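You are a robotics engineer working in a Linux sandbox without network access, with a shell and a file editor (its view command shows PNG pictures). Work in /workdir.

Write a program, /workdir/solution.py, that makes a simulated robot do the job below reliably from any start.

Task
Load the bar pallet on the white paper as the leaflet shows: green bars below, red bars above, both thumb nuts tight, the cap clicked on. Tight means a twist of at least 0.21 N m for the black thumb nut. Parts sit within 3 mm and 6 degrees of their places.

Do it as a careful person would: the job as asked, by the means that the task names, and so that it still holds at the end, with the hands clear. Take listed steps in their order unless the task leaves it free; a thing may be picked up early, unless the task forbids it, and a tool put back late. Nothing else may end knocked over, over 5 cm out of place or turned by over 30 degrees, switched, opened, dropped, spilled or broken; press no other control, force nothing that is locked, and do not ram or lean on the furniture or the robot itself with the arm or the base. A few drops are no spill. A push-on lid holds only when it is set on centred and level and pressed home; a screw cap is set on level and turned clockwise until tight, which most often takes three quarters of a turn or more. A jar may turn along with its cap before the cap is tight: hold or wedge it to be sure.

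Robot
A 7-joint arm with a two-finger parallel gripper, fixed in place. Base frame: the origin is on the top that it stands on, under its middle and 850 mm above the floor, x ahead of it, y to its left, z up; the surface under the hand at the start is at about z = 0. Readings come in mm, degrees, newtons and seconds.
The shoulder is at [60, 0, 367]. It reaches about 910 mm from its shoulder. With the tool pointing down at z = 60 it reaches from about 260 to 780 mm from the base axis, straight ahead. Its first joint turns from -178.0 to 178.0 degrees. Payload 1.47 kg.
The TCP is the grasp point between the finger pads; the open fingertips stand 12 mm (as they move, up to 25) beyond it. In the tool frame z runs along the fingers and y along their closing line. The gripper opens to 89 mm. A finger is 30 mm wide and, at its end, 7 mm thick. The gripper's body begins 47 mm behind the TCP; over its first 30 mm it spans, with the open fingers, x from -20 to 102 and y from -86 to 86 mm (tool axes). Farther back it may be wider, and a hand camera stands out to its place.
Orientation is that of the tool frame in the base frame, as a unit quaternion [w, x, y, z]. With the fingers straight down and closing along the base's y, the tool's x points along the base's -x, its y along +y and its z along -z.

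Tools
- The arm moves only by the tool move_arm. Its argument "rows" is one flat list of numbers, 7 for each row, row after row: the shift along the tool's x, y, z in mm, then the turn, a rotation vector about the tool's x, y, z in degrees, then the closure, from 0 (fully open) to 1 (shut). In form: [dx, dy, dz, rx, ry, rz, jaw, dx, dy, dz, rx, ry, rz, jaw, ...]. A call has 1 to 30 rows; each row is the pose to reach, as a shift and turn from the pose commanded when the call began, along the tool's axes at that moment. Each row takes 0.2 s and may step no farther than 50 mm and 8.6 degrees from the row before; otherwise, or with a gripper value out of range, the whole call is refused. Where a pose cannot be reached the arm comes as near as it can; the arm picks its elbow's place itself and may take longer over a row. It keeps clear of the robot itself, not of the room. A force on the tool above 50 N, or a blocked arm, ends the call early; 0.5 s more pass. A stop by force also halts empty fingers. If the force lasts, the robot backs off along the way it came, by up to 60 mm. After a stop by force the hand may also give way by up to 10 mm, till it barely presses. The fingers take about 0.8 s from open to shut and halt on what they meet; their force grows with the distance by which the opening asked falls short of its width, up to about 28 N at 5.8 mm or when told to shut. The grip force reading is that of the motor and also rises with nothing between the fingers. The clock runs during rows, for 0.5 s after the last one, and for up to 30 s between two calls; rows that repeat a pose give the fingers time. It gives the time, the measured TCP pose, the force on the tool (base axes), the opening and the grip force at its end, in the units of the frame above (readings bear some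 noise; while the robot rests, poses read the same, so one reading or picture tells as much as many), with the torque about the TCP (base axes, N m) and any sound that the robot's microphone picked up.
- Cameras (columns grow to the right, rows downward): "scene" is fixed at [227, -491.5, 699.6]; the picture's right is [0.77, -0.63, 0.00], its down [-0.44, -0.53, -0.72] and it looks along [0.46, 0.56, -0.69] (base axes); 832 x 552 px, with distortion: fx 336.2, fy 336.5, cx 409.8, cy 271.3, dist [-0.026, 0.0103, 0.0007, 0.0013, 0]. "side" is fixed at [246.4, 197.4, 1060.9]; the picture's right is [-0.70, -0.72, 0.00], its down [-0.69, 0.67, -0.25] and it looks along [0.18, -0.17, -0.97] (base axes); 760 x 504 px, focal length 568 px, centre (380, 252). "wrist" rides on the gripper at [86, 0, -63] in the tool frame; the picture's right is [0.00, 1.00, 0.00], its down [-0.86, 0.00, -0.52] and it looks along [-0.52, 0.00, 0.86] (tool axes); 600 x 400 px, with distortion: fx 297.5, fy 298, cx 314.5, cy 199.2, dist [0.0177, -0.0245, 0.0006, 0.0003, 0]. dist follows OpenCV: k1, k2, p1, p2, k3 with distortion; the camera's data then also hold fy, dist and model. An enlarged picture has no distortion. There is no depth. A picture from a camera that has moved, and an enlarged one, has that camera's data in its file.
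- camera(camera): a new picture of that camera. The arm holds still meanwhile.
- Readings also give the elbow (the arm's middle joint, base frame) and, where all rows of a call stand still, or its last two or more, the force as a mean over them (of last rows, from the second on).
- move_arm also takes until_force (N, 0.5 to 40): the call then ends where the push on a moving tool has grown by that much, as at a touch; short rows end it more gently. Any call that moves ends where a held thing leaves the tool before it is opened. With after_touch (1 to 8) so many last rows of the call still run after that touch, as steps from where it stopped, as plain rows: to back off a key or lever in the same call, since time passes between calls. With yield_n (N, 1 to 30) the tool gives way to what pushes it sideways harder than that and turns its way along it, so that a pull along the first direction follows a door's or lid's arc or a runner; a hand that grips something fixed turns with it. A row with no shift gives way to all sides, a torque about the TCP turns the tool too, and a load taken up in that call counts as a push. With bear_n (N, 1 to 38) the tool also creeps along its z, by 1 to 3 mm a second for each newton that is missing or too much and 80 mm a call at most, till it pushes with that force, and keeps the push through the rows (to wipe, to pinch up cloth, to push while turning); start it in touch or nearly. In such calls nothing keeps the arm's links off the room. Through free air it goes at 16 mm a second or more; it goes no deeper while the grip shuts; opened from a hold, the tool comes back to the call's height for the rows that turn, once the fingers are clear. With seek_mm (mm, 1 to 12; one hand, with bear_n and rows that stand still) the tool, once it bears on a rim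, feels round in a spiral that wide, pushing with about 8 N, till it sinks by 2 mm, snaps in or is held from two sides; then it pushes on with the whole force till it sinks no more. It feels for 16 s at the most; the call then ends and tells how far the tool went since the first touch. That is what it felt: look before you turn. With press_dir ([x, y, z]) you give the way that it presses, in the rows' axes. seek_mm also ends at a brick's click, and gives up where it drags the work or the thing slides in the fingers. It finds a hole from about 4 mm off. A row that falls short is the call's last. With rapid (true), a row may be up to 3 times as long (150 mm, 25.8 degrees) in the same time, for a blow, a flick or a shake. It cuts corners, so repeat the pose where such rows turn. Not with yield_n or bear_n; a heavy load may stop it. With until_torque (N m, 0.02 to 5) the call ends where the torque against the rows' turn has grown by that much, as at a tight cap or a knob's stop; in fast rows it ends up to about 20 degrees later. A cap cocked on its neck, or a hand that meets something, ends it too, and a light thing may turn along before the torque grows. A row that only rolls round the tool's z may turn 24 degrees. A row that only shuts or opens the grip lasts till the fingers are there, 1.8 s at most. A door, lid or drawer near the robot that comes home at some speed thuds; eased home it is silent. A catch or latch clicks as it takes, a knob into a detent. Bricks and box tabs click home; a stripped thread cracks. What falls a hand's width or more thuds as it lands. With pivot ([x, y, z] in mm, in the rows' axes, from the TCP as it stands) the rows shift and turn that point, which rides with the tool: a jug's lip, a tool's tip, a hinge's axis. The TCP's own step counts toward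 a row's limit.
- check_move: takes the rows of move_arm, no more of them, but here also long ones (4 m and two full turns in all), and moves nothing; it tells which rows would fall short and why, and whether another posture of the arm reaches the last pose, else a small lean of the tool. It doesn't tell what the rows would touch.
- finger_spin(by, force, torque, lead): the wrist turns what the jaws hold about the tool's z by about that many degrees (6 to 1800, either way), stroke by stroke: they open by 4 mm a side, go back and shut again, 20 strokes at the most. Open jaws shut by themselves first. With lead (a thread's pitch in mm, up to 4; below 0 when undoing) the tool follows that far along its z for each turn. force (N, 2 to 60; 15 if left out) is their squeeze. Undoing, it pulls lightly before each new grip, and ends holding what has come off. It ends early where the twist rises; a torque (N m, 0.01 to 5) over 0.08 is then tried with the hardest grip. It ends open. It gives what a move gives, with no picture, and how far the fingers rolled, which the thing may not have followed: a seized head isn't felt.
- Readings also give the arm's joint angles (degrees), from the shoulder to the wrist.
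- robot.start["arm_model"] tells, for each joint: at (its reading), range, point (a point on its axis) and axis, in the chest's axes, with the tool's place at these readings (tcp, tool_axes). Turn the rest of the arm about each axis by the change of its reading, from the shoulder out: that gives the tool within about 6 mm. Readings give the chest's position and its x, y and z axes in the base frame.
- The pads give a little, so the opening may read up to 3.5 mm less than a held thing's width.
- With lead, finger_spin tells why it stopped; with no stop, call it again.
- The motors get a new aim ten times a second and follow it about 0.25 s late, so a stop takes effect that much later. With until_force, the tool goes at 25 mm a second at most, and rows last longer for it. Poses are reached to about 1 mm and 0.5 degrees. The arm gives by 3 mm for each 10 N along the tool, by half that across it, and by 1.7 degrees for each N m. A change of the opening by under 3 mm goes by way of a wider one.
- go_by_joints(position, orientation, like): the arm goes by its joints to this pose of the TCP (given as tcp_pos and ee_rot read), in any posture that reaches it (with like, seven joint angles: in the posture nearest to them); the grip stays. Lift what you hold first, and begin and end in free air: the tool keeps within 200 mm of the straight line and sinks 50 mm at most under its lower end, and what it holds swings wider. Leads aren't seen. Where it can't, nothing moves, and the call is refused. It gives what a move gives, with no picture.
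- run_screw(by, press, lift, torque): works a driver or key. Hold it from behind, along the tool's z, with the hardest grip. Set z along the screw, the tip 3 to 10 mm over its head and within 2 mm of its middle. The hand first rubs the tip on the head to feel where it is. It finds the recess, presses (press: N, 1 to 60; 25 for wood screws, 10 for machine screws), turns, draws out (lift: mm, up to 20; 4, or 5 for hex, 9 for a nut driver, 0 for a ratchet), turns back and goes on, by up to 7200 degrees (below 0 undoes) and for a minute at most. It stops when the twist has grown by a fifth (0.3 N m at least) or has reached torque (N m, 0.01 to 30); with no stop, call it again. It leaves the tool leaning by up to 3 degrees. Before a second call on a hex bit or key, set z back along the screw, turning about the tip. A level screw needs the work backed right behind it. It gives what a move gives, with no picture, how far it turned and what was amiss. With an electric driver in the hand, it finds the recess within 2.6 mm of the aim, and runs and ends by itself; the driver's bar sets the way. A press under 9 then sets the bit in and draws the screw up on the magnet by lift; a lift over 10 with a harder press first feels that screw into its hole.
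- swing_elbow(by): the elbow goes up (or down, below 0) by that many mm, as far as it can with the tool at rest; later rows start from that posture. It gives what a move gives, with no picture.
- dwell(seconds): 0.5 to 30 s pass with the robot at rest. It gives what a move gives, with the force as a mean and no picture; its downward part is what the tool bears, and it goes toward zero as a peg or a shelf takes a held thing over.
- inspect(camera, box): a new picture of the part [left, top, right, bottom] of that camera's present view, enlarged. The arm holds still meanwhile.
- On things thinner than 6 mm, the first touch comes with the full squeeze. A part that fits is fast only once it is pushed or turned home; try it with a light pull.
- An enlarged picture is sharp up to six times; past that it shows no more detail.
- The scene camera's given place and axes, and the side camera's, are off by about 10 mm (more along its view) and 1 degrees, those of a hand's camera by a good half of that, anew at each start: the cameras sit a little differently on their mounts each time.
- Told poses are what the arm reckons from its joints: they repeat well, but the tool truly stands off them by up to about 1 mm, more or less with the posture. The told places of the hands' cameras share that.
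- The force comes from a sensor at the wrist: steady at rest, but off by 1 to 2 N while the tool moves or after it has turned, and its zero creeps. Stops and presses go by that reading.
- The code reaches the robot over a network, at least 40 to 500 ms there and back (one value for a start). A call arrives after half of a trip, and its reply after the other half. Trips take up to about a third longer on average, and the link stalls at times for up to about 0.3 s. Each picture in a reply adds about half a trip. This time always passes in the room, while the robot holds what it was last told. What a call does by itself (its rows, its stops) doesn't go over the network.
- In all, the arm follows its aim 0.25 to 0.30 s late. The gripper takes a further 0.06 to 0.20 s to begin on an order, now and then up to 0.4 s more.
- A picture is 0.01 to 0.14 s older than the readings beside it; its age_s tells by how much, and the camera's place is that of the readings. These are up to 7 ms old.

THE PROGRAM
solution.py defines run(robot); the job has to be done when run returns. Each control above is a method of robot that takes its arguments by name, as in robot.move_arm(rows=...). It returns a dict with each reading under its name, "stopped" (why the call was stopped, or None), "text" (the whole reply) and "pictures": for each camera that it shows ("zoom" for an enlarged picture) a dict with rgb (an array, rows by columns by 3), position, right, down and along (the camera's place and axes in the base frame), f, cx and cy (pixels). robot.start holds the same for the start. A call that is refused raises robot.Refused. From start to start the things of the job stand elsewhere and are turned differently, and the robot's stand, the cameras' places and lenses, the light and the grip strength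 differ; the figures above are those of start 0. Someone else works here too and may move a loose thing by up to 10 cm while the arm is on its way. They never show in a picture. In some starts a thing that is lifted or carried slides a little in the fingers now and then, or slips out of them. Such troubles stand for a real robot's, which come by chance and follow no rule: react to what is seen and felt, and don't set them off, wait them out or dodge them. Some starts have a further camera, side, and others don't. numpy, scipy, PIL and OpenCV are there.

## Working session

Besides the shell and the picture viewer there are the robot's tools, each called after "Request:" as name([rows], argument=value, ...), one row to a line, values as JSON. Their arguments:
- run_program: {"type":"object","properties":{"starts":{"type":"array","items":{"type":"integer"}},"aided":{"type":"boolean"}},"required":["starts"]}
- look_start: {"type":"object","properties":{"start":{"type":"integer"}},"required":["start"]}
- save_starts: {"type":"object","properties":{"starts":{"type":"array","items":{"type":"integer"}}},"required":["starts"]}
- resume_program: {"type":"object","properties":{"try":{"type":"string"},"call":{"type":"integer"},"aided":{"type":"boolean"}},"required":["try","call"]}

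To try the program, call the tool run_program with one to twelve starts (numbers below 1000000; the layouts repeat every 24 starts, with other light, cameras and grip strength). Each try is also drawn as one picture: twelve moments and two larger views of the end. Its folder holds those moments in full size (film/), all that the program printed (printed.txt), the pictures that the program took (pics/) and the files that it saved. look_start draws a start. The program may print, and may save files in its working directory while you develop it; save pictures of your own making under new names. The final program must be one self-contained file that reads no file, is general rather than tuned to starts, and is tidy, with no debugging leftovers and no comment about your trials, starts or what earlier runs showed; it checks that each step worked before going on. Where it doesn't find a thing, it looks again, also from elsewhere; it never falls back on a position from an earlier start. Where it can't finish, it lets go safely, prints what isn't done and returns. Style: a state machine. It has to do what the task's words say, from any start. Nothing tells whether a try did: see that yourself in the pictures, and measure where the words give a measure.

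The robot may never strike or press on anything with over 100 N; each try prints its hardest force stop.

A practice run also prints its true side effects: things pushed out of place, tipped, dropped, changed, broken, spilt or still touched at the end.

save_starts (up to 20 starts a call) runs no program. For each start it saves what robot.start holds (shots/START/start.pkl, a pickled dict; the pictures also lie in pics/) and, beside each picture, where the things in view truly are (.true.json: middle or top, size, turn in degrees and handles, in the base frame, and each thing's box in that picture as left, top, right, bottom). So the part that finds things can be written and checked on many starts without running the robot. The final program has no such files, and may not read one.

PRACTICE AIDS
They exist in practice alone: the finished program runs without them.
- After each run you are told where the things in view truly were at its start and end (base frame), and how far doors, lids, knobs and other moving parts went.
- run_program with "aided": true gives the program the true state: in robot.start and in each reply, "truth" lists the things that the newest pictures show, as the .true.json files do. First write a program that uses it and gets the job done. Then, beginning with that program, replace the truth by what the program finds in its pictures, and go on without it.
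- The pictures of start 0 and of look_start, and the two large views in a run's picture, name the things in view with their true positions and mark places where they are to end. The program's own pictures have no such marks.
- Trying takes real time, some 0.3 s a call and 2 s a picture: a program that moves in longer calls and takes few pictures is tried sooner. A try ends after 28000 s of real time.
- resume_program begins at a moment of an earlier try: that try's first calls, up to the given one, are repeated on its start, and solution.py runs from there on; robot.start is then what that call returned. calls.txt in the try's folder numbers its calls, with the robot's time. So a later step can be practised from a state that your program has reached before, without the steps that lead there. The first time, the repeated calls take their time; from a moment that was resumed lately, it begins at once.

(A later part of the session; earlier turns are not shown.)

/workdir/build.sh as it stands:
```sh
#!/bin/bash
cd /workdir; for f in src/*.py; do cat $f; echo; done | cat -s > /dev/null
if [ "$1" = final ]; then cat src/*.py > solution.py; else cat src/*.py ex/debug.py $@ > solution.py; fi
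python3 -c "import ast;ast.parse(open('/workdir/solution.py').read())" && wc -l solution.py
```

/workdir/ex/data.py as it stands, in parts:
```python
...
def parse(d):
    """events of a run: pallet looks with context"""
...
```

```bash
cd /workdir; cat src/20_parts.py src/30_vision.py
```

```text
# ---------------------------------------------------------------- the parts and the hand

# Every part has its origin in its middle and its holes along z. A bar's x points to its hole.
# The pallet's origin is under its middle; pins 0, 2 and 4 stand on its +y side.
PINS = [(41.0 * (k - 2), 14.0 * (-1) ** k, top) for k, top in enumerate((92.0, 78.0, 88.0, 78.0, 92.0))]
BAR_HOLE = 14.0
PALLET_TOP = 12.0
HALF = {"green": (52.5, 12.5, 12.5), "red": (52.5, 12.5, 12.5), "divider": (110.0, 25.0, 4.0),
        "strap": (110.0, 25.0, 4.0), "nut": (15.7, 15.7, 8.0), "cap": (10.0, 10.0, 9.0),
        "pallet": (113.0, 65.0, 6.0)}
TRAY_HALF = 135.0  # the tray for the bars is square
TIPPED = frame((0, 0, 61), turn((-123, 0, 0)))  # how the pallet lies when it has fallen on to its pins
BARS, PLATES, ROUND = ("green", "red"), ("divider", "strap"), ("nut", "cap")
# The leaflet's steps: part, height of its underside on the pallet, pins.
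LEAFLET = [("green", 12.0, (0, 1, 2, 3, 4)), ("divider", 37.0, (2,)), ("red", 45.0, (0, 1, 2, 3, 4)),
           ("strap", 70.0, (2,)), ("nut", 78.0, (0, 4)), ("cap", 78.0, (2,))]


class Shape:
    """A part as the camera sees it: convex solids, round rims and the creases between faces."""

    def __init__(self, solids, rims=(), creases=(), corners=None):
        self.solids = solids    # (corners, the cue that is stronger inside the outline)
        self.rims = rims        # (middle, outward normal, radius, cue)
        self.creases = creases  # (both ends, the normals of both faces)
        self.corners = solids[0][0] if corners is None else corners


def box_creases(half):
    faces = np.vstack([np.eye(3), -np.eye(3)])
    return [(half * (a + b + np.outer((1, -1), np.cross(a, b))), np.array([a, b]))
            for a, b in itertools.combinations(faces, 2) if a @ b == 0]


def make_shape(kind):
    half = np.array(HALF[kind])
    if kind in BARS:
        normals = np.array([UP, -UP, (0, 1, 0), (0, -1, 0)])
        rims = [((BAR_HOLE, 0, 0) + 12.5 * n, n, 5.4, "hole") for n in normals]
        return Shape([(block(-half, half, 1.6), kind)], rims, box_creases(half - 1.0))
    if kind in PLATES:
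        rims = [((x, y, 0) + 4 * n, n, 5.5, "hole") for x, y, _ in PINS for n in (UP, -UP)]
        return Shape([(block(-half, half), "yellow" if kind == "divider" else "any")], rims, box_creases(half))
    if kind == "nut":
        knob = drum(0, 0, [(15.7, -3), (15.7, 8)], 48)
        rims = [(8 * UP, UP, 5.1, "any"), (8 * UP, UP, 15.7, "any"),
                (-8 * UP, -UP, 5.1, "hole"), (-8 * UP, -UP, 11.0, "any"), (-3 * UP, -UP, 15.7, "any")]
        return Shape([(knob, "dark")], rims, corners=np.vstack([knob, drum(0, 0, [(11, -8)])]))
    if kind == "cap":
        return Shape([(drum(0, 0, [(10, -9), (10, 7.4), (8.4, 9)]), "blue")], [(-9 * UP, -UP, 5.2, "hole")])
    pins = [(drum(x, y, [(5, top - 22), (5, top - 2.5), (3.6, top)], 16), "any") for x, y, top in PINS]
    return Shape([(block((-113, -65, 0), (113, 65, PALLET_TOP), 1.5), "dark")] + pins)


def skin(low, high, spacing):
    """Points on the faces of a box."""
    ticks = [np.linspace(a, b, int(np.ceil((b - a) / spacing)) + 1) for a, b in zip(low, high)]
    grid = np.stack(np.meshgrid(*ticks), -1).reshape(-1, 3)
    return grid[(np.isclose(grid, low) | np.isclose(grid, high)).any(1)]


def make_skin(kind):
    half = np.array(HALF[kind])
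    if kind in ROUND:
        return drum(0, 0, [(r * half[0], z * half[2]) for r in (0.5, 1) for z in (-1, 0, 1)], 16)
    if kind == "pallet":
        pins = [drum(x, y, [(5, z) for z in np.arange(top, PALLET_TOP, -5)], 8) for x, y, top in PINS]
        return np.vstack(pins + [skin((-113, -65, 0), (113, 65, PALLET_TOP + 4), 8)])
    return skin(-half, half, 6)


SHAPE = {kind: make_shape(kind) for kind in HALF}
SKIN = {kind: make_skin(kind) for kind in HALF}
# From close by a bar's bevels show as double lines and its ends gleam, so only its outline counts.
HELD_SHAPE = {**SHAPE, **dict.fromkeys(BARS, Shape([(SHAPE["red"].corners, "any")], SHAPE["red"].rims))}


def seat_on_pallet(kind, pin):
    """Where a part belongs, in the pallet's frame."""
    x, y, _ = PINS[pin]
    z = next(level for name, level, _ in LEAFLET if name == kind) + HALF[kind][2]
    if kind in BARS:
        return flat(x, 0, z, 90 * np.sign(y))
    return flat(0, 0, z, 0) if kind in PLATES else flat(x, y, z, 0)


def swung(pose, angle):
    """A bar's pose turned about its hole."""
    return pose @ flat(BAR_HOLE, 0, 0, angle) @ frame((-BAR_HOLE, 0, 0))


def loaded_shape(seated):
    """The pallet and the parts on it as one shape."""
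    solids, creases = list(SHAPE["pallet"].solids), []
    for kind, pin in seated:
        seat = seat_on_pallet(kind, pin)
        solids += [(carry(seat, corners), name) for corners, name in SHAPE[kind].solids]
        creases += [(carry(seat, ends), normals @ seat[:3, :3].T) for ends, normals in SHAPE[kind].creases]
    return Shape(solids, creases=creases)


class Part:
    """A part at a pose.

    `share` is how much of its outline lies on edges in the best view, `agreed` the mean of that over
    the views, and `score` the count of outline points on an edge less a penalty for the others.
    """

    def __init__(self, kind, pose, shape=None):
        self.kind, self.pose, self.shape = kind, pose, shape or SHAPE[kind]
        self.share = self.agreed = self.score = 0.0
        self.views = []

    @property
    def middle(self):
        return self.pose[:3, 3]

    @property
    def corners(self):
        return carry(self.pose, SHAPE[self.kind].corners)

    @property
    def points(self):
        return carry(self.pose, SKIN[self.kind])


FULL_OPENING = 88.8


def tip_reach(opening):
    """How far the fingertips stand beyond the TCP."""
    return np.sqrt(55.0 ** 2 - (opening / 2 - 9) ** 2) - 30.0


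def finger_boxes(opening):
    """Both fingers with their links as (low, high) corners in the tool frame."""
    tip, inner = tip_reach(opening), opening / 2
    one = [((-15, inner, tip - 20), (15, inner + 7, tip)), ((-16, inner, tip - 38), (16, inner + 13, tip - 20)),
           ((-16, inner, tip - 50), (16, inner + 22, tip - 38)), ((-16, inner, tip - 70), (16, inner + 34, tip - 50))]
    return one + [((a[0], -b[1], a[2]), (b[0], -a[1], b[2])) for a, b in one]


def hand_boxes(opening):
    wide = max(55.0, opening / 2 + 42)
    return np.array(finger_boxes(opening) + [
        ((-10, -wide, -100), (10, wide, -45)), ((-22, -55, -75), (22, 55, -47)),
        ((-32, -58, -110), (32, 58, -75)), ((-44, -58, -210), (44, 58, -110)),
        ((-68, -26, -145), (-30, 26, -82)), ((66, -17, -86), (104, 17, -46)), ((30, -8, -125), (80, 8, -70))], float)


def hand_clearance(tool, opening, points):
    """Least distance from the hand to the points; below zero where it would hit one."""
    local = carry(inverse(tool), points)
    local = local[(np.abs(local - (18, 0, -92)) < (125, 125, 158)).all(1)]
    if not len(local):
        return 40.0
    boxes = hand_boxes(opening)
    outside = np.maximum(boxes[:, 0, None] - local, local - boxes[:, 1, None])
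    return float(min(40.0, (np.linalg.norm(np.maximum(outside, 0), axis=2) + np.minimum(outside.max(2), 0)).min()))


def hand_lowest(tool, opening):
    """Heights of the lowest point of the fingertips and of the rest of the hand."""
    heights = [carry(tool, block(*box))[:, 2].min() for box in hand_boxes(opening)]
    return min(heights[0], heights[4]), min(heights[1:4] + heights[5:])


# The robot's own plate and foot.
PLATE = np.array([(-135, -132, 74), (141, 212, 101)])
STAND = [skin(*PLATE, 10), drum(60, 0, [(64, z) for z in range(105, 300, 10)], 36)]

# ---------------------------------------------------------------- pictures and model fitting

class View:
    """One picture with its camera; `mount` corrects the told place of the hand camera."""

    def __init__(self, picture, mount=None, tool=None, opening=None):
        self.rgb = cv2.GaussianBlur(np.asarray(picture["rgb"], np.float32), (0, 0), 0.6)
        self.height, self.width = self.rgb.shape[:2]
        axes = np.array([picture["right"], picture["down"], picture["along"]], float).T
        self.told = frame(picture["position"], Rotation.from_matrix(axes).as_matrix())
        self.focal = np.array([picture["f"], picture.get("fy", picture["f"])], float)
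        self.centre = np.array([picture["cx"], picture["cy"]], float) - 0.5
        self.dist = np.array(picture.get("dist", np.zeros(5)), float)
        self.mount = np.eye(4) if mount is None else mount
        self.tool, self.opening = tool, opening
        self.blocked = np.zeros((self.height, self.width), np.uint8)
        if tool is not None:
            for box in finger_boxes(opening):
                self.paint(self.blocked, carry(tool, block(*box)), 1, self.focal[0] / 100)
            for points in STAND:
                self.paint(self.blocked, points, 1, 1)

    @property
    def pose(self):
        return self.told @ self.mount

    @property
    def eye(self):
        return self.pose[:3, 3]

    def project(self, points, pose=None):
        local = carry(inverse(self.pose if pose is None else pose), points)
        depth = np.maximum(local[..., 2], 1.0)
        x, y = local[..., 0] / depth, local[..., 1] / depth
        k1, k2, p1, p2 = self.dist[:4]
        r2 = np.minimum(x * x + y * y, 2.6)
        gain = 1 + k1 * r2 + k2 * r2 * r2
        bent = np.stack([x * gain + 2 * p1 * x * y + p2 * (r2 + 2 * x * x),
                         y * gain + 2 * p2 * x * y + p1 * (r2 + 2 * y * y)], -1)
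        return bent * self.focal + self.centre

    def rays(self, pixels):
        flat_xy = ((np.asarray(pixels, float).reshape(-1, 1, 2) - self.centre) / self.focal)
        xy = cv2.undistortPoints(flat_xy, np.eye(3), self.dist).reshape(-1, 2)
        return unit(np.c_[xy, np.ones(len(xy))]) @ self.pose[:3, :3].T

    def on_level(self, pixels, z):
        """Where the pixels' rays meet the level z."""
        rays = self.rays(pixels)
        return self.eye + rays * ((z - self.eye[2]) / np.minimum(rays[:, 2:], -1e-3))

    def scale(self, point):
        """Pixels per millimetre at a point."""
        return self.focal[0] / max((np.asarray(point) - self.eye) @ self.pose[:3, 2], 1.0)

    def inside(self, pixels, margin=2):
        u, v = pixels[..., 0], pixels[..., 1]
        return (u >= margin) & (v >= margin) & (u < self.width - 1 - margin) & (v < self.height - 1 - margin)

    def lookup(self, image, pixels):
        u = np.clip(np.round(pixels[..., 0]).astype(int), 0, self.width - 1)
        v = np.clip(np.round(pixels[..., 1]).astype(int), 0, self.height - 1)
        return image[v, u]

    def sees(self, points, margin=2):
        pixels = self.project(points)
        return self.inside(pixels, margin) & (self.lookup(self.blocked, pixels) == 0)

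    def paint(self, image, corners, value, grow):
        """Fill the outline of a convex solid, grown by so many pixels."""
        corners = corners[(corners - self.eye) @ self.pose[:3, 2] > 10]
        if len(corners) < 3:
            return
        hull = cv2.convexHull(np.clip(self.project(corners), -9000, 9000).round().astype(np.int32))
        cv2.fillConvexPoly(image, hull, value)
        cv2.polylines(image, [hull], True, value, max(1, int(2 * grow)))

    def heights(self, cover):
        """For each pixel, the height under which things are hidden by fingers or by `cover`."""
        image = np.full(self.blocked.shape, -99, np.float32)
        for corners in sorted(cover, key=lambda c: c[:, 2].max()):
            self.paint(image, corners, float(corners[:, 2].max()) - 3, 2)
        image[self.blocked > 0] = 9999
        return image


def cue(rgb, name):
    """How strongly colours show a part's look, from about 0 to 1."""
    r, g, b = rgb[..., 0], rgb[..., 1], rgb[..., 2]
    top = np.maximum(np.maximum(r, g), b) + 12
    if name == "red":
        return (r - np.maximum(g, b) - 0.8 * np.maximum(g - b, 0)) / top
    if name == "green":
        return (g - np.maximum(r, 0.85 * b)) / top
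    if name == "blue":
        return (b - np.maximum(r, 0.8 * g)) / top
    if name == "yellow":
        return (np.minimum(g, 1.1 * r) - b - 0.6 * np.maximum(0.75 * r - g, 0)) / top
    return 1 - np.log(top / 12) / 3


def outline(shape, pose, view, heights, spacing=4.0):
    """Visible points of a shape's edges: points (own frame), pixels, outward normals, cues."""
    points, ahead, cues = [], [], []
    for corners, name in shape.solids:
        pixels = np.clip(view.project(carry(pose, corners)), -9000, 9000)
        order = cv2.convexHull(pixels.astype(np.float32), returnPoints=False).ravel()
        order = np.r_[order, order[0]]
        along = np.r_[0, np.cumsum(np.linalg.norm(np.diff(pixels[order], axis=0), axis=1))]
        marks = np.arange(spacing / 2, along[-1], max(spacing, along[-1] / 260))
        side = np.searchsorted(along, marks, "right") - 1
        a, b = corners[order[side]], corners[order[side + 1]]
        spot = a + (b - a) * ((marks - along[side]) / np.diff(along)[side])[:, None]
        points.append(spot)
        ahead.append(spot + 0.1 * unit(b - a))
        cues += [name] * len(spot)
    eye = carry(inverse(pose), view.eye)
    for ends, normals in shape.creases:
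        if (normals @ unit(eye - ends.mean(0))).min() > 0.06:
            length = np.linalg.norm(np.diff(view.project(carry(pose, ends)), axis=0))
            spot = np.linspace(*ends, int(np.clip(length / spacing, 1, 90)) + 2)[1:-1]
            points.append(spot)
            ahead.append(spot + 0.1 * unit(ends[1] - ends[0]))
            cues += ["any"] * len(spot)
    for middle, normal, radius, name in shape.rims:
        if unit(eye - middle) @ normal < 0.3:
            continue
        a = unit(np.cross(normal, (0.6, 0.7, 0.3)))
        b = np.cross(a, normal)
        count = int(np.clip(9 * radius * view.scale(carry(pose, middle)) / spacing, 12, 48))
        angle = np.arange(count)[:, None] * 2 * np.pi / count
        spot = middle + radius * (np.cos(angle) * a + np.sin(angle) * b)
        points.append(spot)
        ahead.append(spot + 0.1 * (np.cos(angle) * b - np.sin(angle) * a))
        cues += [name] * count
    points, ahead = np.vstack(points), np.vstack(ahead)
    pixels = view.project(carry(pose, points))
    tangents = unit(view.project(carry(pose, ahead)) - pixels)
    keep = view.inside(pixels, 3) & (view.lookup(heights, pixels) < carry(pose, points)[:, 2])
    return points[keep], pixels[keep], tangents[keep] @ np.array([[0, -1], [1, 0]]), np.array(cues)[keep]


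def find_edges(view, pixels, normals, cues, reach):
    """Offset along each normal to the likeliest edge, and how clear that edge is (0 to 1)."""
    steps = np.arange(-reach - 2.5, reach + 2.51, 0.5)
    line = pixels[:, None] + steps[:, None] * normals[:, None]
    across = (normals @ np.array([[0, 1], [-1, 0]]))[:, None]
    profile = sum(cv2.remap(view.rgb, (line + k * across).astype(np.float32), None, cv2.INTER_LINEAR,
                            borderMode=cv2.BORDER_REPLICATE) for k in (-1, 0, 1)) / 3
    slope = np.linalg.norm(profile[:, 5:-3] - profile[:, 3:-5], axis=2)
    before, after = profile[:, :-8], profile[:, 8:]
    gate = np.ones_like(slope)
    for name in set(cues) - {"any"}:
        rows = cues == name
        drop = cue(before[rows], name) - cue(after[rows], name)
        gate[rows] = np.clip(drop / (0.1 if name in ("hole", "dark") else 0.2), 0, 1)
    middle = slope[:, 1:-1]
    peak = (middle >= slope[:, :-2]) & (middle > slope[:, 2:])
    offsets = steps[5:-5]
    clear = peak * gate[:, 1:-1] * middle / (middle + 12) * (middle > 3)
    best = np.argmax(clear * np.exp(-0.5 * (offsets / (1.2 * reach)) ** 2), axis=1)
    rows = np.arange(len(best))
    a, b, c = (slope[rows, best + k] for k in range(3))
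    fine = 0.25 * (a - c) / np.minimum(a - 2 * b + c, -1e-6)
    return offsets[best] + np.clip(fine, -0.25, 0.25), clear[rows, best]


def nudged(pose, change, axes):
    """A pose shifted along, and turned about, the given axes through its own origin."""
    return frame(pose[:3, 3] + axes @ change[:3], turn(axes @ change[3:6]) @ pose[:3, :3])


def match_edges(shape, pose, view, heights, reach):
    """Pair a shape's outline with edges: misses (pixels), clearness, span and how the misses move."""
    points, pixels, normals, cues = outline(shape, pose, view, heights)
    if len(points) < 8:
        return None
    span = float(np.clip(np.ceil(max(reach, 0.6) * view.scale(pose[:3, 3])), 2, 60))
    offsets, clear = find_edges(view, pixels, normals, cues, span)
    world = carry(pose, points)
    pull = np.stack([((view.project(world + 0.05 * axis) - pixels) * normals).sum(1) / 0.05 for axis in np.eye(3)], 1)
    return offsets, clear, span, world, pull


def fit_together(parts, views, slack, reach, axes=np.eye(3), cover=(), mount_slack=None):
    """Fit parts to the edges in the views, setting each one's pose and its share of outline on an edge.

    `slack` is how far a pose may be off (mm and degrees, along `axes`) and `reach` how far to look
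    for edges at first (mm). With `mount_slack` the hand camera's mount is fitted as well.
    """
    spread = np.maximum(np.r_[np.tile(slack, len(parts)), np.zeros(6) if mount_slack is None else mount_slack], 1e-4)
    state = np.zeros(len(spread))
    first, mount = [part.pose for part in parts], views[0].mount
    first_mount = mount.copy()
    heights = [view.heights(cover) for view in views]
    for narrowing in (1, 1, 0.6, 0.35, 0.2, 0.1, 0):
        found, owners, leeway = [], [], []
        for k, part in enumerate(parts):
            part.share = part.agreed = part.score = 0.0
            for view, hidden in zip(views, heights):
                match = match_edges(part.shape, part.pose, view, hidden, narrowing * reach)
                if match is None:
                    continue
                offsets, clear, span, world, pull = match
                slopes = np.zeros((len(offsets), len(state)))
                slopes[:, 6 * k:6 * k + 6] = np.c_[pull @ axes, np.radians(np.cross(world - part.middle, pull)) @ axes]
                slopes[:, -6:] = -np.c_[pull @ view.pose[:3, :3],
                                        np.radians(np.cross(world - view.eye, pull)) @ view.pose[:3, :3]]
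                found.append((slopes, offsets, clear, np.full(len(clear), span / 4)))
                owners.append(k)
                leeway.append(max(1.0, (0.9 if part.kind == "pallet" else 0.45) * view.scale(part.middle)))
        if not found:
            return
        slopes, offsets, clear, width = (np.concatenate(column) for column in zip(*found))
        step = np.zeros(len(state))
        for soft in (4, 2, 1, 1, 1):
            weight = clear / (1 + ((slopes @ step - offsets) / (soft * width)) ** 2) ** 2 / (1 + width ** 2)
            normal = slopes.T @ (slopes * weight[:, None]) + np.diag(spread ** -2.0)
            step = np.linalg.solve(normal, slopes.T @ (weight * offsets) - state / spread ** 2)
        state = state + step
        hits = [(np.abs(slopes @ step - offsets) < pixels) & (clear > 0.2)
                for (slopes, offsets, clear, _), pixels in zip(found, leeway)]
        for k, part in enumerate(parts):
            part.pose = nudged(first[k], state[6 * k:6 * k + 6], axes)
            own = [hit for hit, owner in zip(hits, owners) if owner == k]
            shares = [hit.sum() / max(len(hit), 80 if part.kind == "pallet" else 20) for hit in own] or [0.0]
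            part.share, part.agreed = max(shares), np.mean(shares)
            part.score = sum(hit.sum() - 0.7 * (~hit).sum() for hit in own)
        if mount_slack is not None:
            mount[:] = first_mount @ frame(state[-6:-3], turn(state[-3:]))


def fit(kind, pose, views, slack, reach, axes=np.eye(3), cover=(), shape=None):
    part = Part(kind, pose, shape)
    part.views = views
    fit_together([part], views, slack, reach, axes, cover)
    return part
```

```bash
cd /workdir; cat src/40_detect.py; ./build.sh final; awk 'length>120{print FILENAME": "FNR": "length}' solution.py; python3 - <<'E'
import ast,re,collections
s=open('/workdir/solution.py').read(); t=ast.parse(s)
words=collections.Counter(re.findall(r'[A-Za-z_]\w*',s))
defs=set()
for n in ast.walk(t):
    if isinstance(n,(ast.FunctionDef,ast.ClassDef)): defs.add(n.name)
    if isinstance(n,ast.Name) and isinstance(n.ctx,ast.Store): defs.add(n.id)
    if isinstance(n,ast.Attribute) and isinstance(n.ctx,ast.Store): defs.add(n.attr)
    if isinstance(n,ast.alias): defs.add(n.name)
print('once:',[d for d in defs if words[d]==1 and not d.startswith('on_')])
for f in ast.walk(t):
    if isinstance(f,ast.FunctionDef):
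        st={n.id for n in ast.walk(f) if isinstance(n,ast.Name) and isinstance(n.ctx,ast.Store)}|{a.arg for a in f.args.args}
        ld={n.id for n in ast.walk(f) if isinstance(n,ast.Name) and isinstance(n.ctx,ast.Load)}
        u=st-ld-{'_','self'}
        if u: print(f.name,u)
print([l for l in s.splitlines() if re.search(r'open\(|truth|pickle|debug|trial|start \d',l)])
E
```

```text
# ---------------------------------------------------------------- finding parts

CELL = 2.0
PROPPED = 1.2  # the tilt from which the pallet is taken to rest on something
REST_HEIGHT = {"green": 14.5, "red": 14.5, "divider": 20.0, "strap": 20.0, "nut": 10.0, "cap": 11.0, "pallet": 0.0}


class Overhead:
    """A picture redrawn from above on one level, as far as the arm reaches."""

    def __init__(self, view, level):
        self.view, self.level = view, level
        border = np.mgrid[0:view.width:9j, 0:view.height:9j].reshape(2, -1).T
        spots = np.clip(view.on_level(border, level)[:, :2], (-200, -900), (960, 900))
        self.low = spots.min(0)
        x, y = (np.arange(a, b + CELL, CELL) for a, b in zip(self.low, spots.max(0)))
        grid = np.stack([*np.meshgrid(x, y), np.full((len(y), len(x)), level)], -1)
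        self.pixels = view.project(grid)
        self.known = (view.inside(self.pixels) & (view.lookup(view.blocked, self.pixels) == 0)
                      & ((grid - view.eye) @ view.pose[:3, 2] > 30))
        blur = 0.4 * CELL * view.scale(view.on_level([view.centre], level)[0])
        rgb = cv2.GaussianBlur(view.rgb, (0, 0), blur) if blur > 0.6 else view.rgb
        self.rgb = cv2.remap(rgb, self.pixels.astype(np.float32), None, cv2.INTER_LINEAR)

    def place(self, column, row):
        return np.array([*(self.low + CELL * np.array([column, row])), self.level])

    def stencil(self, kind, pose, spot, border):
        """Weights that average inside a part's outline, and in a border round it."""
        corners = carry(pose, SHAPE[kind].corners)
        slant = (spot - self.view.eye)[:2] / (self.view.eye[2] - self.level)
        shadow = (corners[:, :2] + (corners[:, 2:] - corners[:, 2].mean()) * slant) / CELL
        half = int(np.abs(shadow).max() + border / CELL + 3)
        inner = np.zeros((2 * half + 1,) * 2, np.uint8)
        cv2.fillConvexPoly(inner, cv2.convexHull((16 * (shadow + half)).astype(np.int32)), 1, shift=4)
        away = cv2.distanceTransform(1 - inner, cv2.DIST_L2, 3) * CELL
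        ring = (away > 2) & (away <= 2 + border)
        return (inner / inner.sum()).astype(np.float32), (ring / ring.sum()).astype(np.float32)

    def matches(self, kind, look, least, yaws, border=6, lie=np.eye(4)):
        """Poses where `look` (0 to 1) fills a part's outline and stops there, best first."""
        look = np.where(self.known, look, 0).astype(np.float32)
        unknown = (~self.known).astype(np.float32)
        area = 4 * HALF[kind][0] * HALF[kind][1] / CELL ** 2
        pad, found = int(HALF[kind][0] / CELL) + 8, []
        _, _, stats, middles = cv2.connectedComponentsWithStats((look > 0.5).astype(np.uint8))
        for (left, top, width, height, size), middle in zip(stats[1:], middles[1:]):
            if size < 0.3 * area:
                continue
            window = np.s_[max(top - pad, 0):top + height + pad, max(left - pad, 0):left + width + pad]
            scores = []
            for yaw in yaws:
                inner, ring = self.stencil(kind, flat(0, 0, 0, yaw) @ lie, self.place(*middle), border)
                scores.append(cv2.filter2D(look[window] + 0.4 * unknown[window], -1, inner - ring))
            best, which = np.max(scores, 0), np.argmax(scores, 0)
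            peak = (best >= cv2.dilate(best, np.ones((9, 9)))) & (best > least)
            for row, column in np.argwhere(peak):
                x, y, _ = self.place(column + window[1].start, row + window[0].start)
                found.append((best[row, column], flat(x, y, REST_HEIGHT[kind], yaws[which[row, column]]) @ lie))
        poses = []
        for _, pose in sorted(found, key=lambda match: -match[0]):
            if not any(overlap(kind, pose, other) for other in poses):
                poses.append(pose)
        return poses


@functools.lru_cache(maxsize=3)
def overhead(view, level):
    return Overhead(view, level)


def overlap(kind, a, b):
    """Whether two poses of a kind of part claim the same room."""
    return bool((np.abs(carry(inverse(a), b[:3, 3])[:2]) < 1.6 * np.array(HALF[kind][:2])).all())


def ramp(value, low, high):
    return np.clip((value - low) / (high - low), 0, 1)


def darkness(chart, width):
    """How much darker each place is than what lies round it, for things up to a width."""
    light = np.log(chart.rgb.max(2) + 8)
    cells = int(width / CELL) | 1
    brush = cv2.getStructuringElement(cv2.MORPH_ELLIPSE if cells < 40 else cv2.MORPH_RECT, (cells, cells))
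    return cv2.morphologyEx(np.where(chart.known, light, 0), cv2.MORPH_CLOSE, brush) - light


def guess_plates(view, kind):
    """Poses where five dark spots stand like the pallet's pins."""
    chart = overhead(view, REST_HEIGHT[kind] + 4)
    holes = cv2.morphologyEx(np.where(chart.known, darkness(chart, 18), 0), cv2.MORPH_OPEN, np.ones((2, 2)))
    holes = cv2.GaussianBlur(holes, (0, 0), 1.3)
    around = cv2.medianBlur(np.clip(chart.rgb[::2, ::2], 0, 255).astype(np.uint8), 7).astype(np.float32)
    yellow = cue(around, "yellow")
    suits = yellow > 0.3 if kind == "divider" else (yellow < 0.25) & (np.ptp(around, axis=2) < 0.35 * around.max(2))
    spots = np.argwhere((holes >= cv2.dilate(holes, np.ones((7, 7)))) & (holes > 0.1))
    spots = spots[suits[spots[:, 0] // 2, spots[:, 1] // 2]]
    spots = spots[np.argsort(-holes[tuple(spots.T)])[:400]] @ (1j, 1)
    pattern = np.array([x + 1j * y for x, y, _ in PINS]) / CELL
    way = (spots[None] - spots[:, None]) / (pattern[4] - pattern[0])
    first, last = np.nonzero(np.abs(np.abs(way) - 1) < 0.05)
    places = spots[first, None] + way[first, last, None] * (pattern - pattern[0])
    # A plate that leans shows its two inner holes off their places, both by the same step.
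    step = np.array([spots[np.abs(spots - place).argmin()] for place in places[:, 1]]) - places[:, 1]
    misses = [np.abs(place[:, None] - spots).min(1, initial=99) for place in (places[:, 2], places[:, 3] + step)]
    misses = CELL * np.max(misses + [np.abs(step) / 3], 0)
    poses = []
    for k in np.argsort(misses)[:8]:
        middle = places[k, 0] - way[first[k], last[k]] * pattern[0]
        pose = flat(*chart.place(middle.real, middle.imag)[:2], REST_HEIGHT[kind],
                    np.angle(way[first[k], last[k]], deg=True))
        if misses[k] < 4.5 and not any(overlap(kind, pose, other) for other in poses):
            poses.append(pose)
    return poses


def guess(view, kind):
    """Likely poses of a kind of part in a picture."""
    if kind in PLATES:
        return guess_plates(view, kind)
    chart = overhead(view, REST_HEIGHT[kind] if kind in BARS else 9.0)
    if kind in BARS:
        return chart.matches(kind, ramp(cue(chart.rgb, kind), 0.08, 0.2), 0.5, np.arange(0, 180, 6))
    if kind == "cap":
        return chart.matches(kind, ramp(cue(chart.rgb, "blue"), 0.12, 0.28), 0.45, [0])
    if kind == "nut":
        grey = ramp(np.ptp(chart.rgb, axis=2), 45, 25)
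        look = (grey * ramp(darkness(chart, 56), 0.2, 0.55)).astype(np.float32)
        filled = cv2.morphologyEx(look, cv2.MORPH_CLOSE, cv2.getStructuringElement(cv2.MORPH_ELLIPSE, (13, 13)))
        poses = chart.matches(kind, look, 0.45, [0], 5)[:5]
        return poses + [pose for pose in chart.matches(kind, (2 * filled + look) / 3, 0.3, [0], 5)
                        if not any(overlap(kind, pose, other) for other in poses)]
    loaded = np.max([cue(chart.rgb, name) for name in ("red", "green", "yellow")], 0)
    look = np.maximum(ramp(darkness(chart, 170), 0.5, 0.9), 0.45 * ramp(loaded, 0.2, 0.3))
    return chart.matches(kind, look, 0.45, np.arange(0, 180, 5), 12)[:3]


def colours_at(view, pose, points):
    """Colours of the visible ones among points of a part."""
    world = carry(pose, points)
    return view.lookup(view.rgb, view.project(world)[view.sees(world)])


def hole_contrast(view, pose, middle, radius):
    """How far the colour inside a hole's rim differs from that round it."""
    inside, around = (colours_at(view, pose, drum(*middle[:2], [(r * radius, middle[2]) for r in radii], 10))
                      for radii in ((0.3, 0.65), (1.45, 1.75)))
    if min(len(inside), len(around)) < 8:
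        return 0.0
    around = np.median(around, 0)
    return float(np.median(np.linalg.norm(inside - around, axis=1)) / (np.linalg.norm(around) + 20))


def half_turn(pose):
    return pose @ flat(0, 0, 0, 180)


def upside_down(part):
    return part.pose @ frame((0, 0, 5 if part.kind == "nut" else 0), turn((180, 0, 0)))


def right_way_round(part, views, slack, cover=()):
    """Of a part whose outline looks the same from both ends, the way round that its holes or pins show."""
    if part.kind in PLATES:
        return part
    other = upside_down(part) if part.kind in ROUND else half_turn(part.pose)
    both = [fit(part.kind, pose, views, slack, 2.5, cover=cover) for pose in (part.pose, other)]
    if part.kind not in BARS:
        return max(both, key=lambda p: p.score)
    return max(both, key=lambda p: sum(hole_contrast(view, p.pose, (BAR_HOLE, 0, 12.5), 5.4) for view in views))


def fit_level(kind, pose, views, cover=()):
    slack = (8, 8, 2.5, 0.2, 0.2, 5) if kind == "pallet" else (6, 6, 2.5, 0.7, 0.7, 0.1 if kind in ROUND else 5)
    return right_way_round(fit(kind, pose, views, slack, 7, cover=cover), views, slack, cover)


def fit_askew(part, views, cover=()):
    """The part, or a better fit in which it leans on something or lies on top of it."""
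    kind, sight = part.kind, unit(views[0].eye - part.middle)
    level = flat(*part.middle, yaw_of(part.pose) if kind not in ROUND else 0)
    if kind in ROUND:
        tilts = [(2, tilt * heading(yaw)) for tilt in (14, 40, 90, 135) for yaw in range(0, 360, 45)]
        tilts += [(lift, (tilt, 0, 0)) for lift in (0, 25, 50, 75) for tilt in (0, 180)]
    else:
        tilts = [(lift + abs(pitch), (roll, pitch, 0)) for lift in (-7, 0, 12, 26, 44)
                 for roll, pitch in ((0, 0), (0, 13), (0, -13), (20, 0), (-20, 0))]
    slack = (6, 6, 8, 12, 12, 12) if kind in ROUND else (6, 6, 8, 8, 8, 5)
    starts = [part.pose] + [shifted(level @ frame(rotation=turn(tilt)), sight * lift / sight[2])
                            for lift, tilt in tilts]
    best = max((fit(kind, pose, views, slack, 9 if kind in PLATES else 5, cover=cover) for pose in starts),
               key=lambda p: p.score)
    best = right_way_round(fit(kind, best.pose, views, slack, 4, cover=cover), views, slack, cover)
    return best if best.score > part.score + 0.15 * abs(best.score) else part


def fit_propped(pallet):
    """The pallet, or a better fit in which a corner or a side of it rests on something."""
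    starts = [pallet.pose]
    if pallet.share < 0.85:
        starts += [pose @ frame((0, 0, 1.2 * tilt), turn(tilt * heading(yaw))) for tilt in (5, 10)
                   for pose in (pallet.pose, half_turn(pallet.pose)) for yaw in range(0, 360, 45)]
    askew = max((fit("pallet", pose, pallet.views, (4, 4, 5, 4, 4, 2), 6) for pose in starts), key=lambda p: p.score)
    return askew if tilt_of(askew.pose) > PROPPED and askew.score > 1.25 * abs(pallet.score) else pallet


def find_tipped_pallet(views):
    """The pallet where it has tipped over a long edge on to the tips of its pins, or None."""
    slack, starts = (8, 8, 6, 6, 6, 6), []
    for view in views:
        chart = overhead(view, TIPPED[2, 3])
        look = ramp(darkness(chart, 190), 0.5, 0.9)
        for pose in chart.matches("pallet", look, 0.5, np.arange(0, 360, 8), 12, TIPPED)[:2]:
            starts += [pose, flat(*pose[:2, 3], 0, yaw_of(pose) + 180) @ TIPPED]
    rough = [fit("pallet", pose, views, slack, 16) for pose in starts]
    rough += [fit("pallet", part.pose @ frame((x, 0, 0)), views, slack, 12)
              for part in sorted(rough, key=lambda p: -p.score)[:2] for x in (-40, -20, 20, 40)]
    fine = [fit("pallet", pose, views, slack, 5) for part in sorted(rough, key=lambda p: -p.score)[:3]
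            for pose in (part.pose, half_turn(part.pose))]
    return max((part for part in fine if part.share > 0.6 and part.agreed > 0.4), key=lambda p: p.score, default=None)


def detect(view, kinds, cover=()):
    return [fit_level(kind, pose, [view], cover) for kind in kinds for pose in guess(view, kind)[:8]]


def rough_mount(seen):
    """Correct the hand camera's mount till sightings of the same parts from different places coincide."""
    seen = [part for part in seen if part.views]
    if not seen:
        return
    mount, first = seen[0].views[0].mount, seen[0].views[0].mount.copy()
    pixels = [part.views[0].project(part.middle) for part in seen]
    slack = np.array([5, 5, 5, 0.6, 0.6, 0.6])

    def places(change):
        mount[:] = first @ frame(slack[:3] * change[:3], turn(slack[3:] * change[3:]))
        return np.array([part.views[0].on_level(spot, REST_HEIGHT[part.kind])[0] for part, spot in zip(seen, pixels)])

    told = places(np.zeros(6))
    moves = np.stack([places(step) - told for step in np.eye(6)], -1)[:, :2]
    pairs = [(i, j) for (i, a), (j, b) in itertools.combinations(enumerate(seen), 2)
             if a.kind == b.kind and min(a.share, b.share) > 0.7 and a.views[0] is not b.views[0]
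             and gap(told[i], told[j]) < 60 and (a.kind in ROUND or abs(a.pose[:3, 0] @ b.pose[:3, 0]) > 0.99)]
    misses = np.array([(told[i] - told[j])[:2] for i, j in pairs]).reshape(-1, 2)
    slopes = np.array([moves[i] - moves[j] for i, j in pairs]).reshape(-1, 2, 6)

    def solved(weights):
        return -np.linalg.solve(np.einsum("p,pki,pkj->ij", weights, slopes, slopes) + 4 * np.eye(6),
                                np.einsum("p,pki,pk->i", weights, slopes, misses))

    def agreement(change, width):
        return 1 / (1 + np.square((misses + slopes @ change) / width).sum(1)) ** 2

    change = max([np.zeros(6)] + [solved(one) for one in np.eye(len(pairs))],
                 key=lambda c: agreement(c, 6).sum() - c @ c / 20)
    for width in (10, 8, 6, 5, 4):
        change = solved(agreement(change, width))
    for part, place in zip(seen, places(change)):
        part.pose = frame(place, part.pose[:3, :3])


class Ground:
    """The table as one picture shows it, where the solids in `cover` don't hide it.

    A thing shows by its colour or by the dark line at its foot; a shadow or a sheet of paper doesn't.
    """

    def __init__(self, view, cover):
        chart, near = Overhead(view, 0.0), np.ones((3, 3))
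        light = cv2.GaussianBlur(np.log(chart.rgb + 16), (0, 0), 1.0)
        grey = light.mean(2)
        edges = ((cv2.morphologyEx(light - grey[..., None], cv2.MORPH_GRADIENT, near).max(2) > 0.1)
                 | (cv2.morphologyEx(grey, cv2.MORPH_GRADIENT, near) > 0.6)
                 | (cv2.morphologyEx(grey, cv2.MORPH_BLACKHAT, np.ones((5, 5))) > 0.05))
        seen = chart.known & (view.lookup(view.heights(cover), chart.pixels) <= 0)
        room, sight = (CELL * cv2.distanceTransform(np.pad(mask, 1).astype(np.uint8), cv2.DIST_L2, 3)
                       for mask in (seen & ~edges, seen))
        self.low, self.layers = chart.low, np.array([room, sight, np.pad(light.min(2), 1)])

    def at(self, points):
        """For points: the distance to a thing or an unseen place, that to an unseen place, and the whiteness."""
        last = np.array(self.layers.shape[:0:-1]) - 1
        cells = np.clip(((points[..., :2] - self.low) / CELL + 1.5).astype(int), 0, last)
        return self.layers[:, cells[..., 1], cells[..., 0]]


def ground_grid(middle, half):
    """Points on the table, 4 mm apart."""
    ticks = np.arange(-half, half + 1.0, 4)
    return np.stack([*np.meshgrid(middle[0] + ticks, middle[1] + ticks), np.zeros((len(ticks),) * 2)], -1)


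def find_tray(grounds, near):
    """The pose of the bars' tray, whose rim may be hidden in part, or None."""
    grid, options = ground_grid(near, 360), []
    room, sight, _ = np.stack([ground.at(grid) for ground in grounds], 1)
    marked = ((sight > 9).any(0) & ~(room > 5).any(0)).astype(float)
    for yaw in range(0, 90, 2):
        off = np.abs(np.abs(carry(flat(0, 0, 0, -yaw), ground_grid((0, 0), 212))).max(2) - TRAY_HALF + 2)
        rim, beside = off < 4, np.abs(off - 18) < 5
        score = cv2.filter2D(marked, -1, rim / rim.sum() - beside / beside.sum(), borderType=cv2.BORDER_CONSTANT)
        options.append((score.max(), flat(*grid.reshape(-1, 3)[score.argmax()], yaw)))
    score, pose = max(options, key=lambda option: option[0])
    return pose if score > 0.31 else None
2208 solution.py
once: ['numpy']
[]
```

```bash
cd /workdir; ./build.sh final; rm -rf src_v11; cp -r src src_v11; cp solution.py tmp/final_v11.py; md5sum solution.py
```

```text
2208 solution.py
51b0f945bcfa7c6fb5e47805a47ed2e1  solution.py
```

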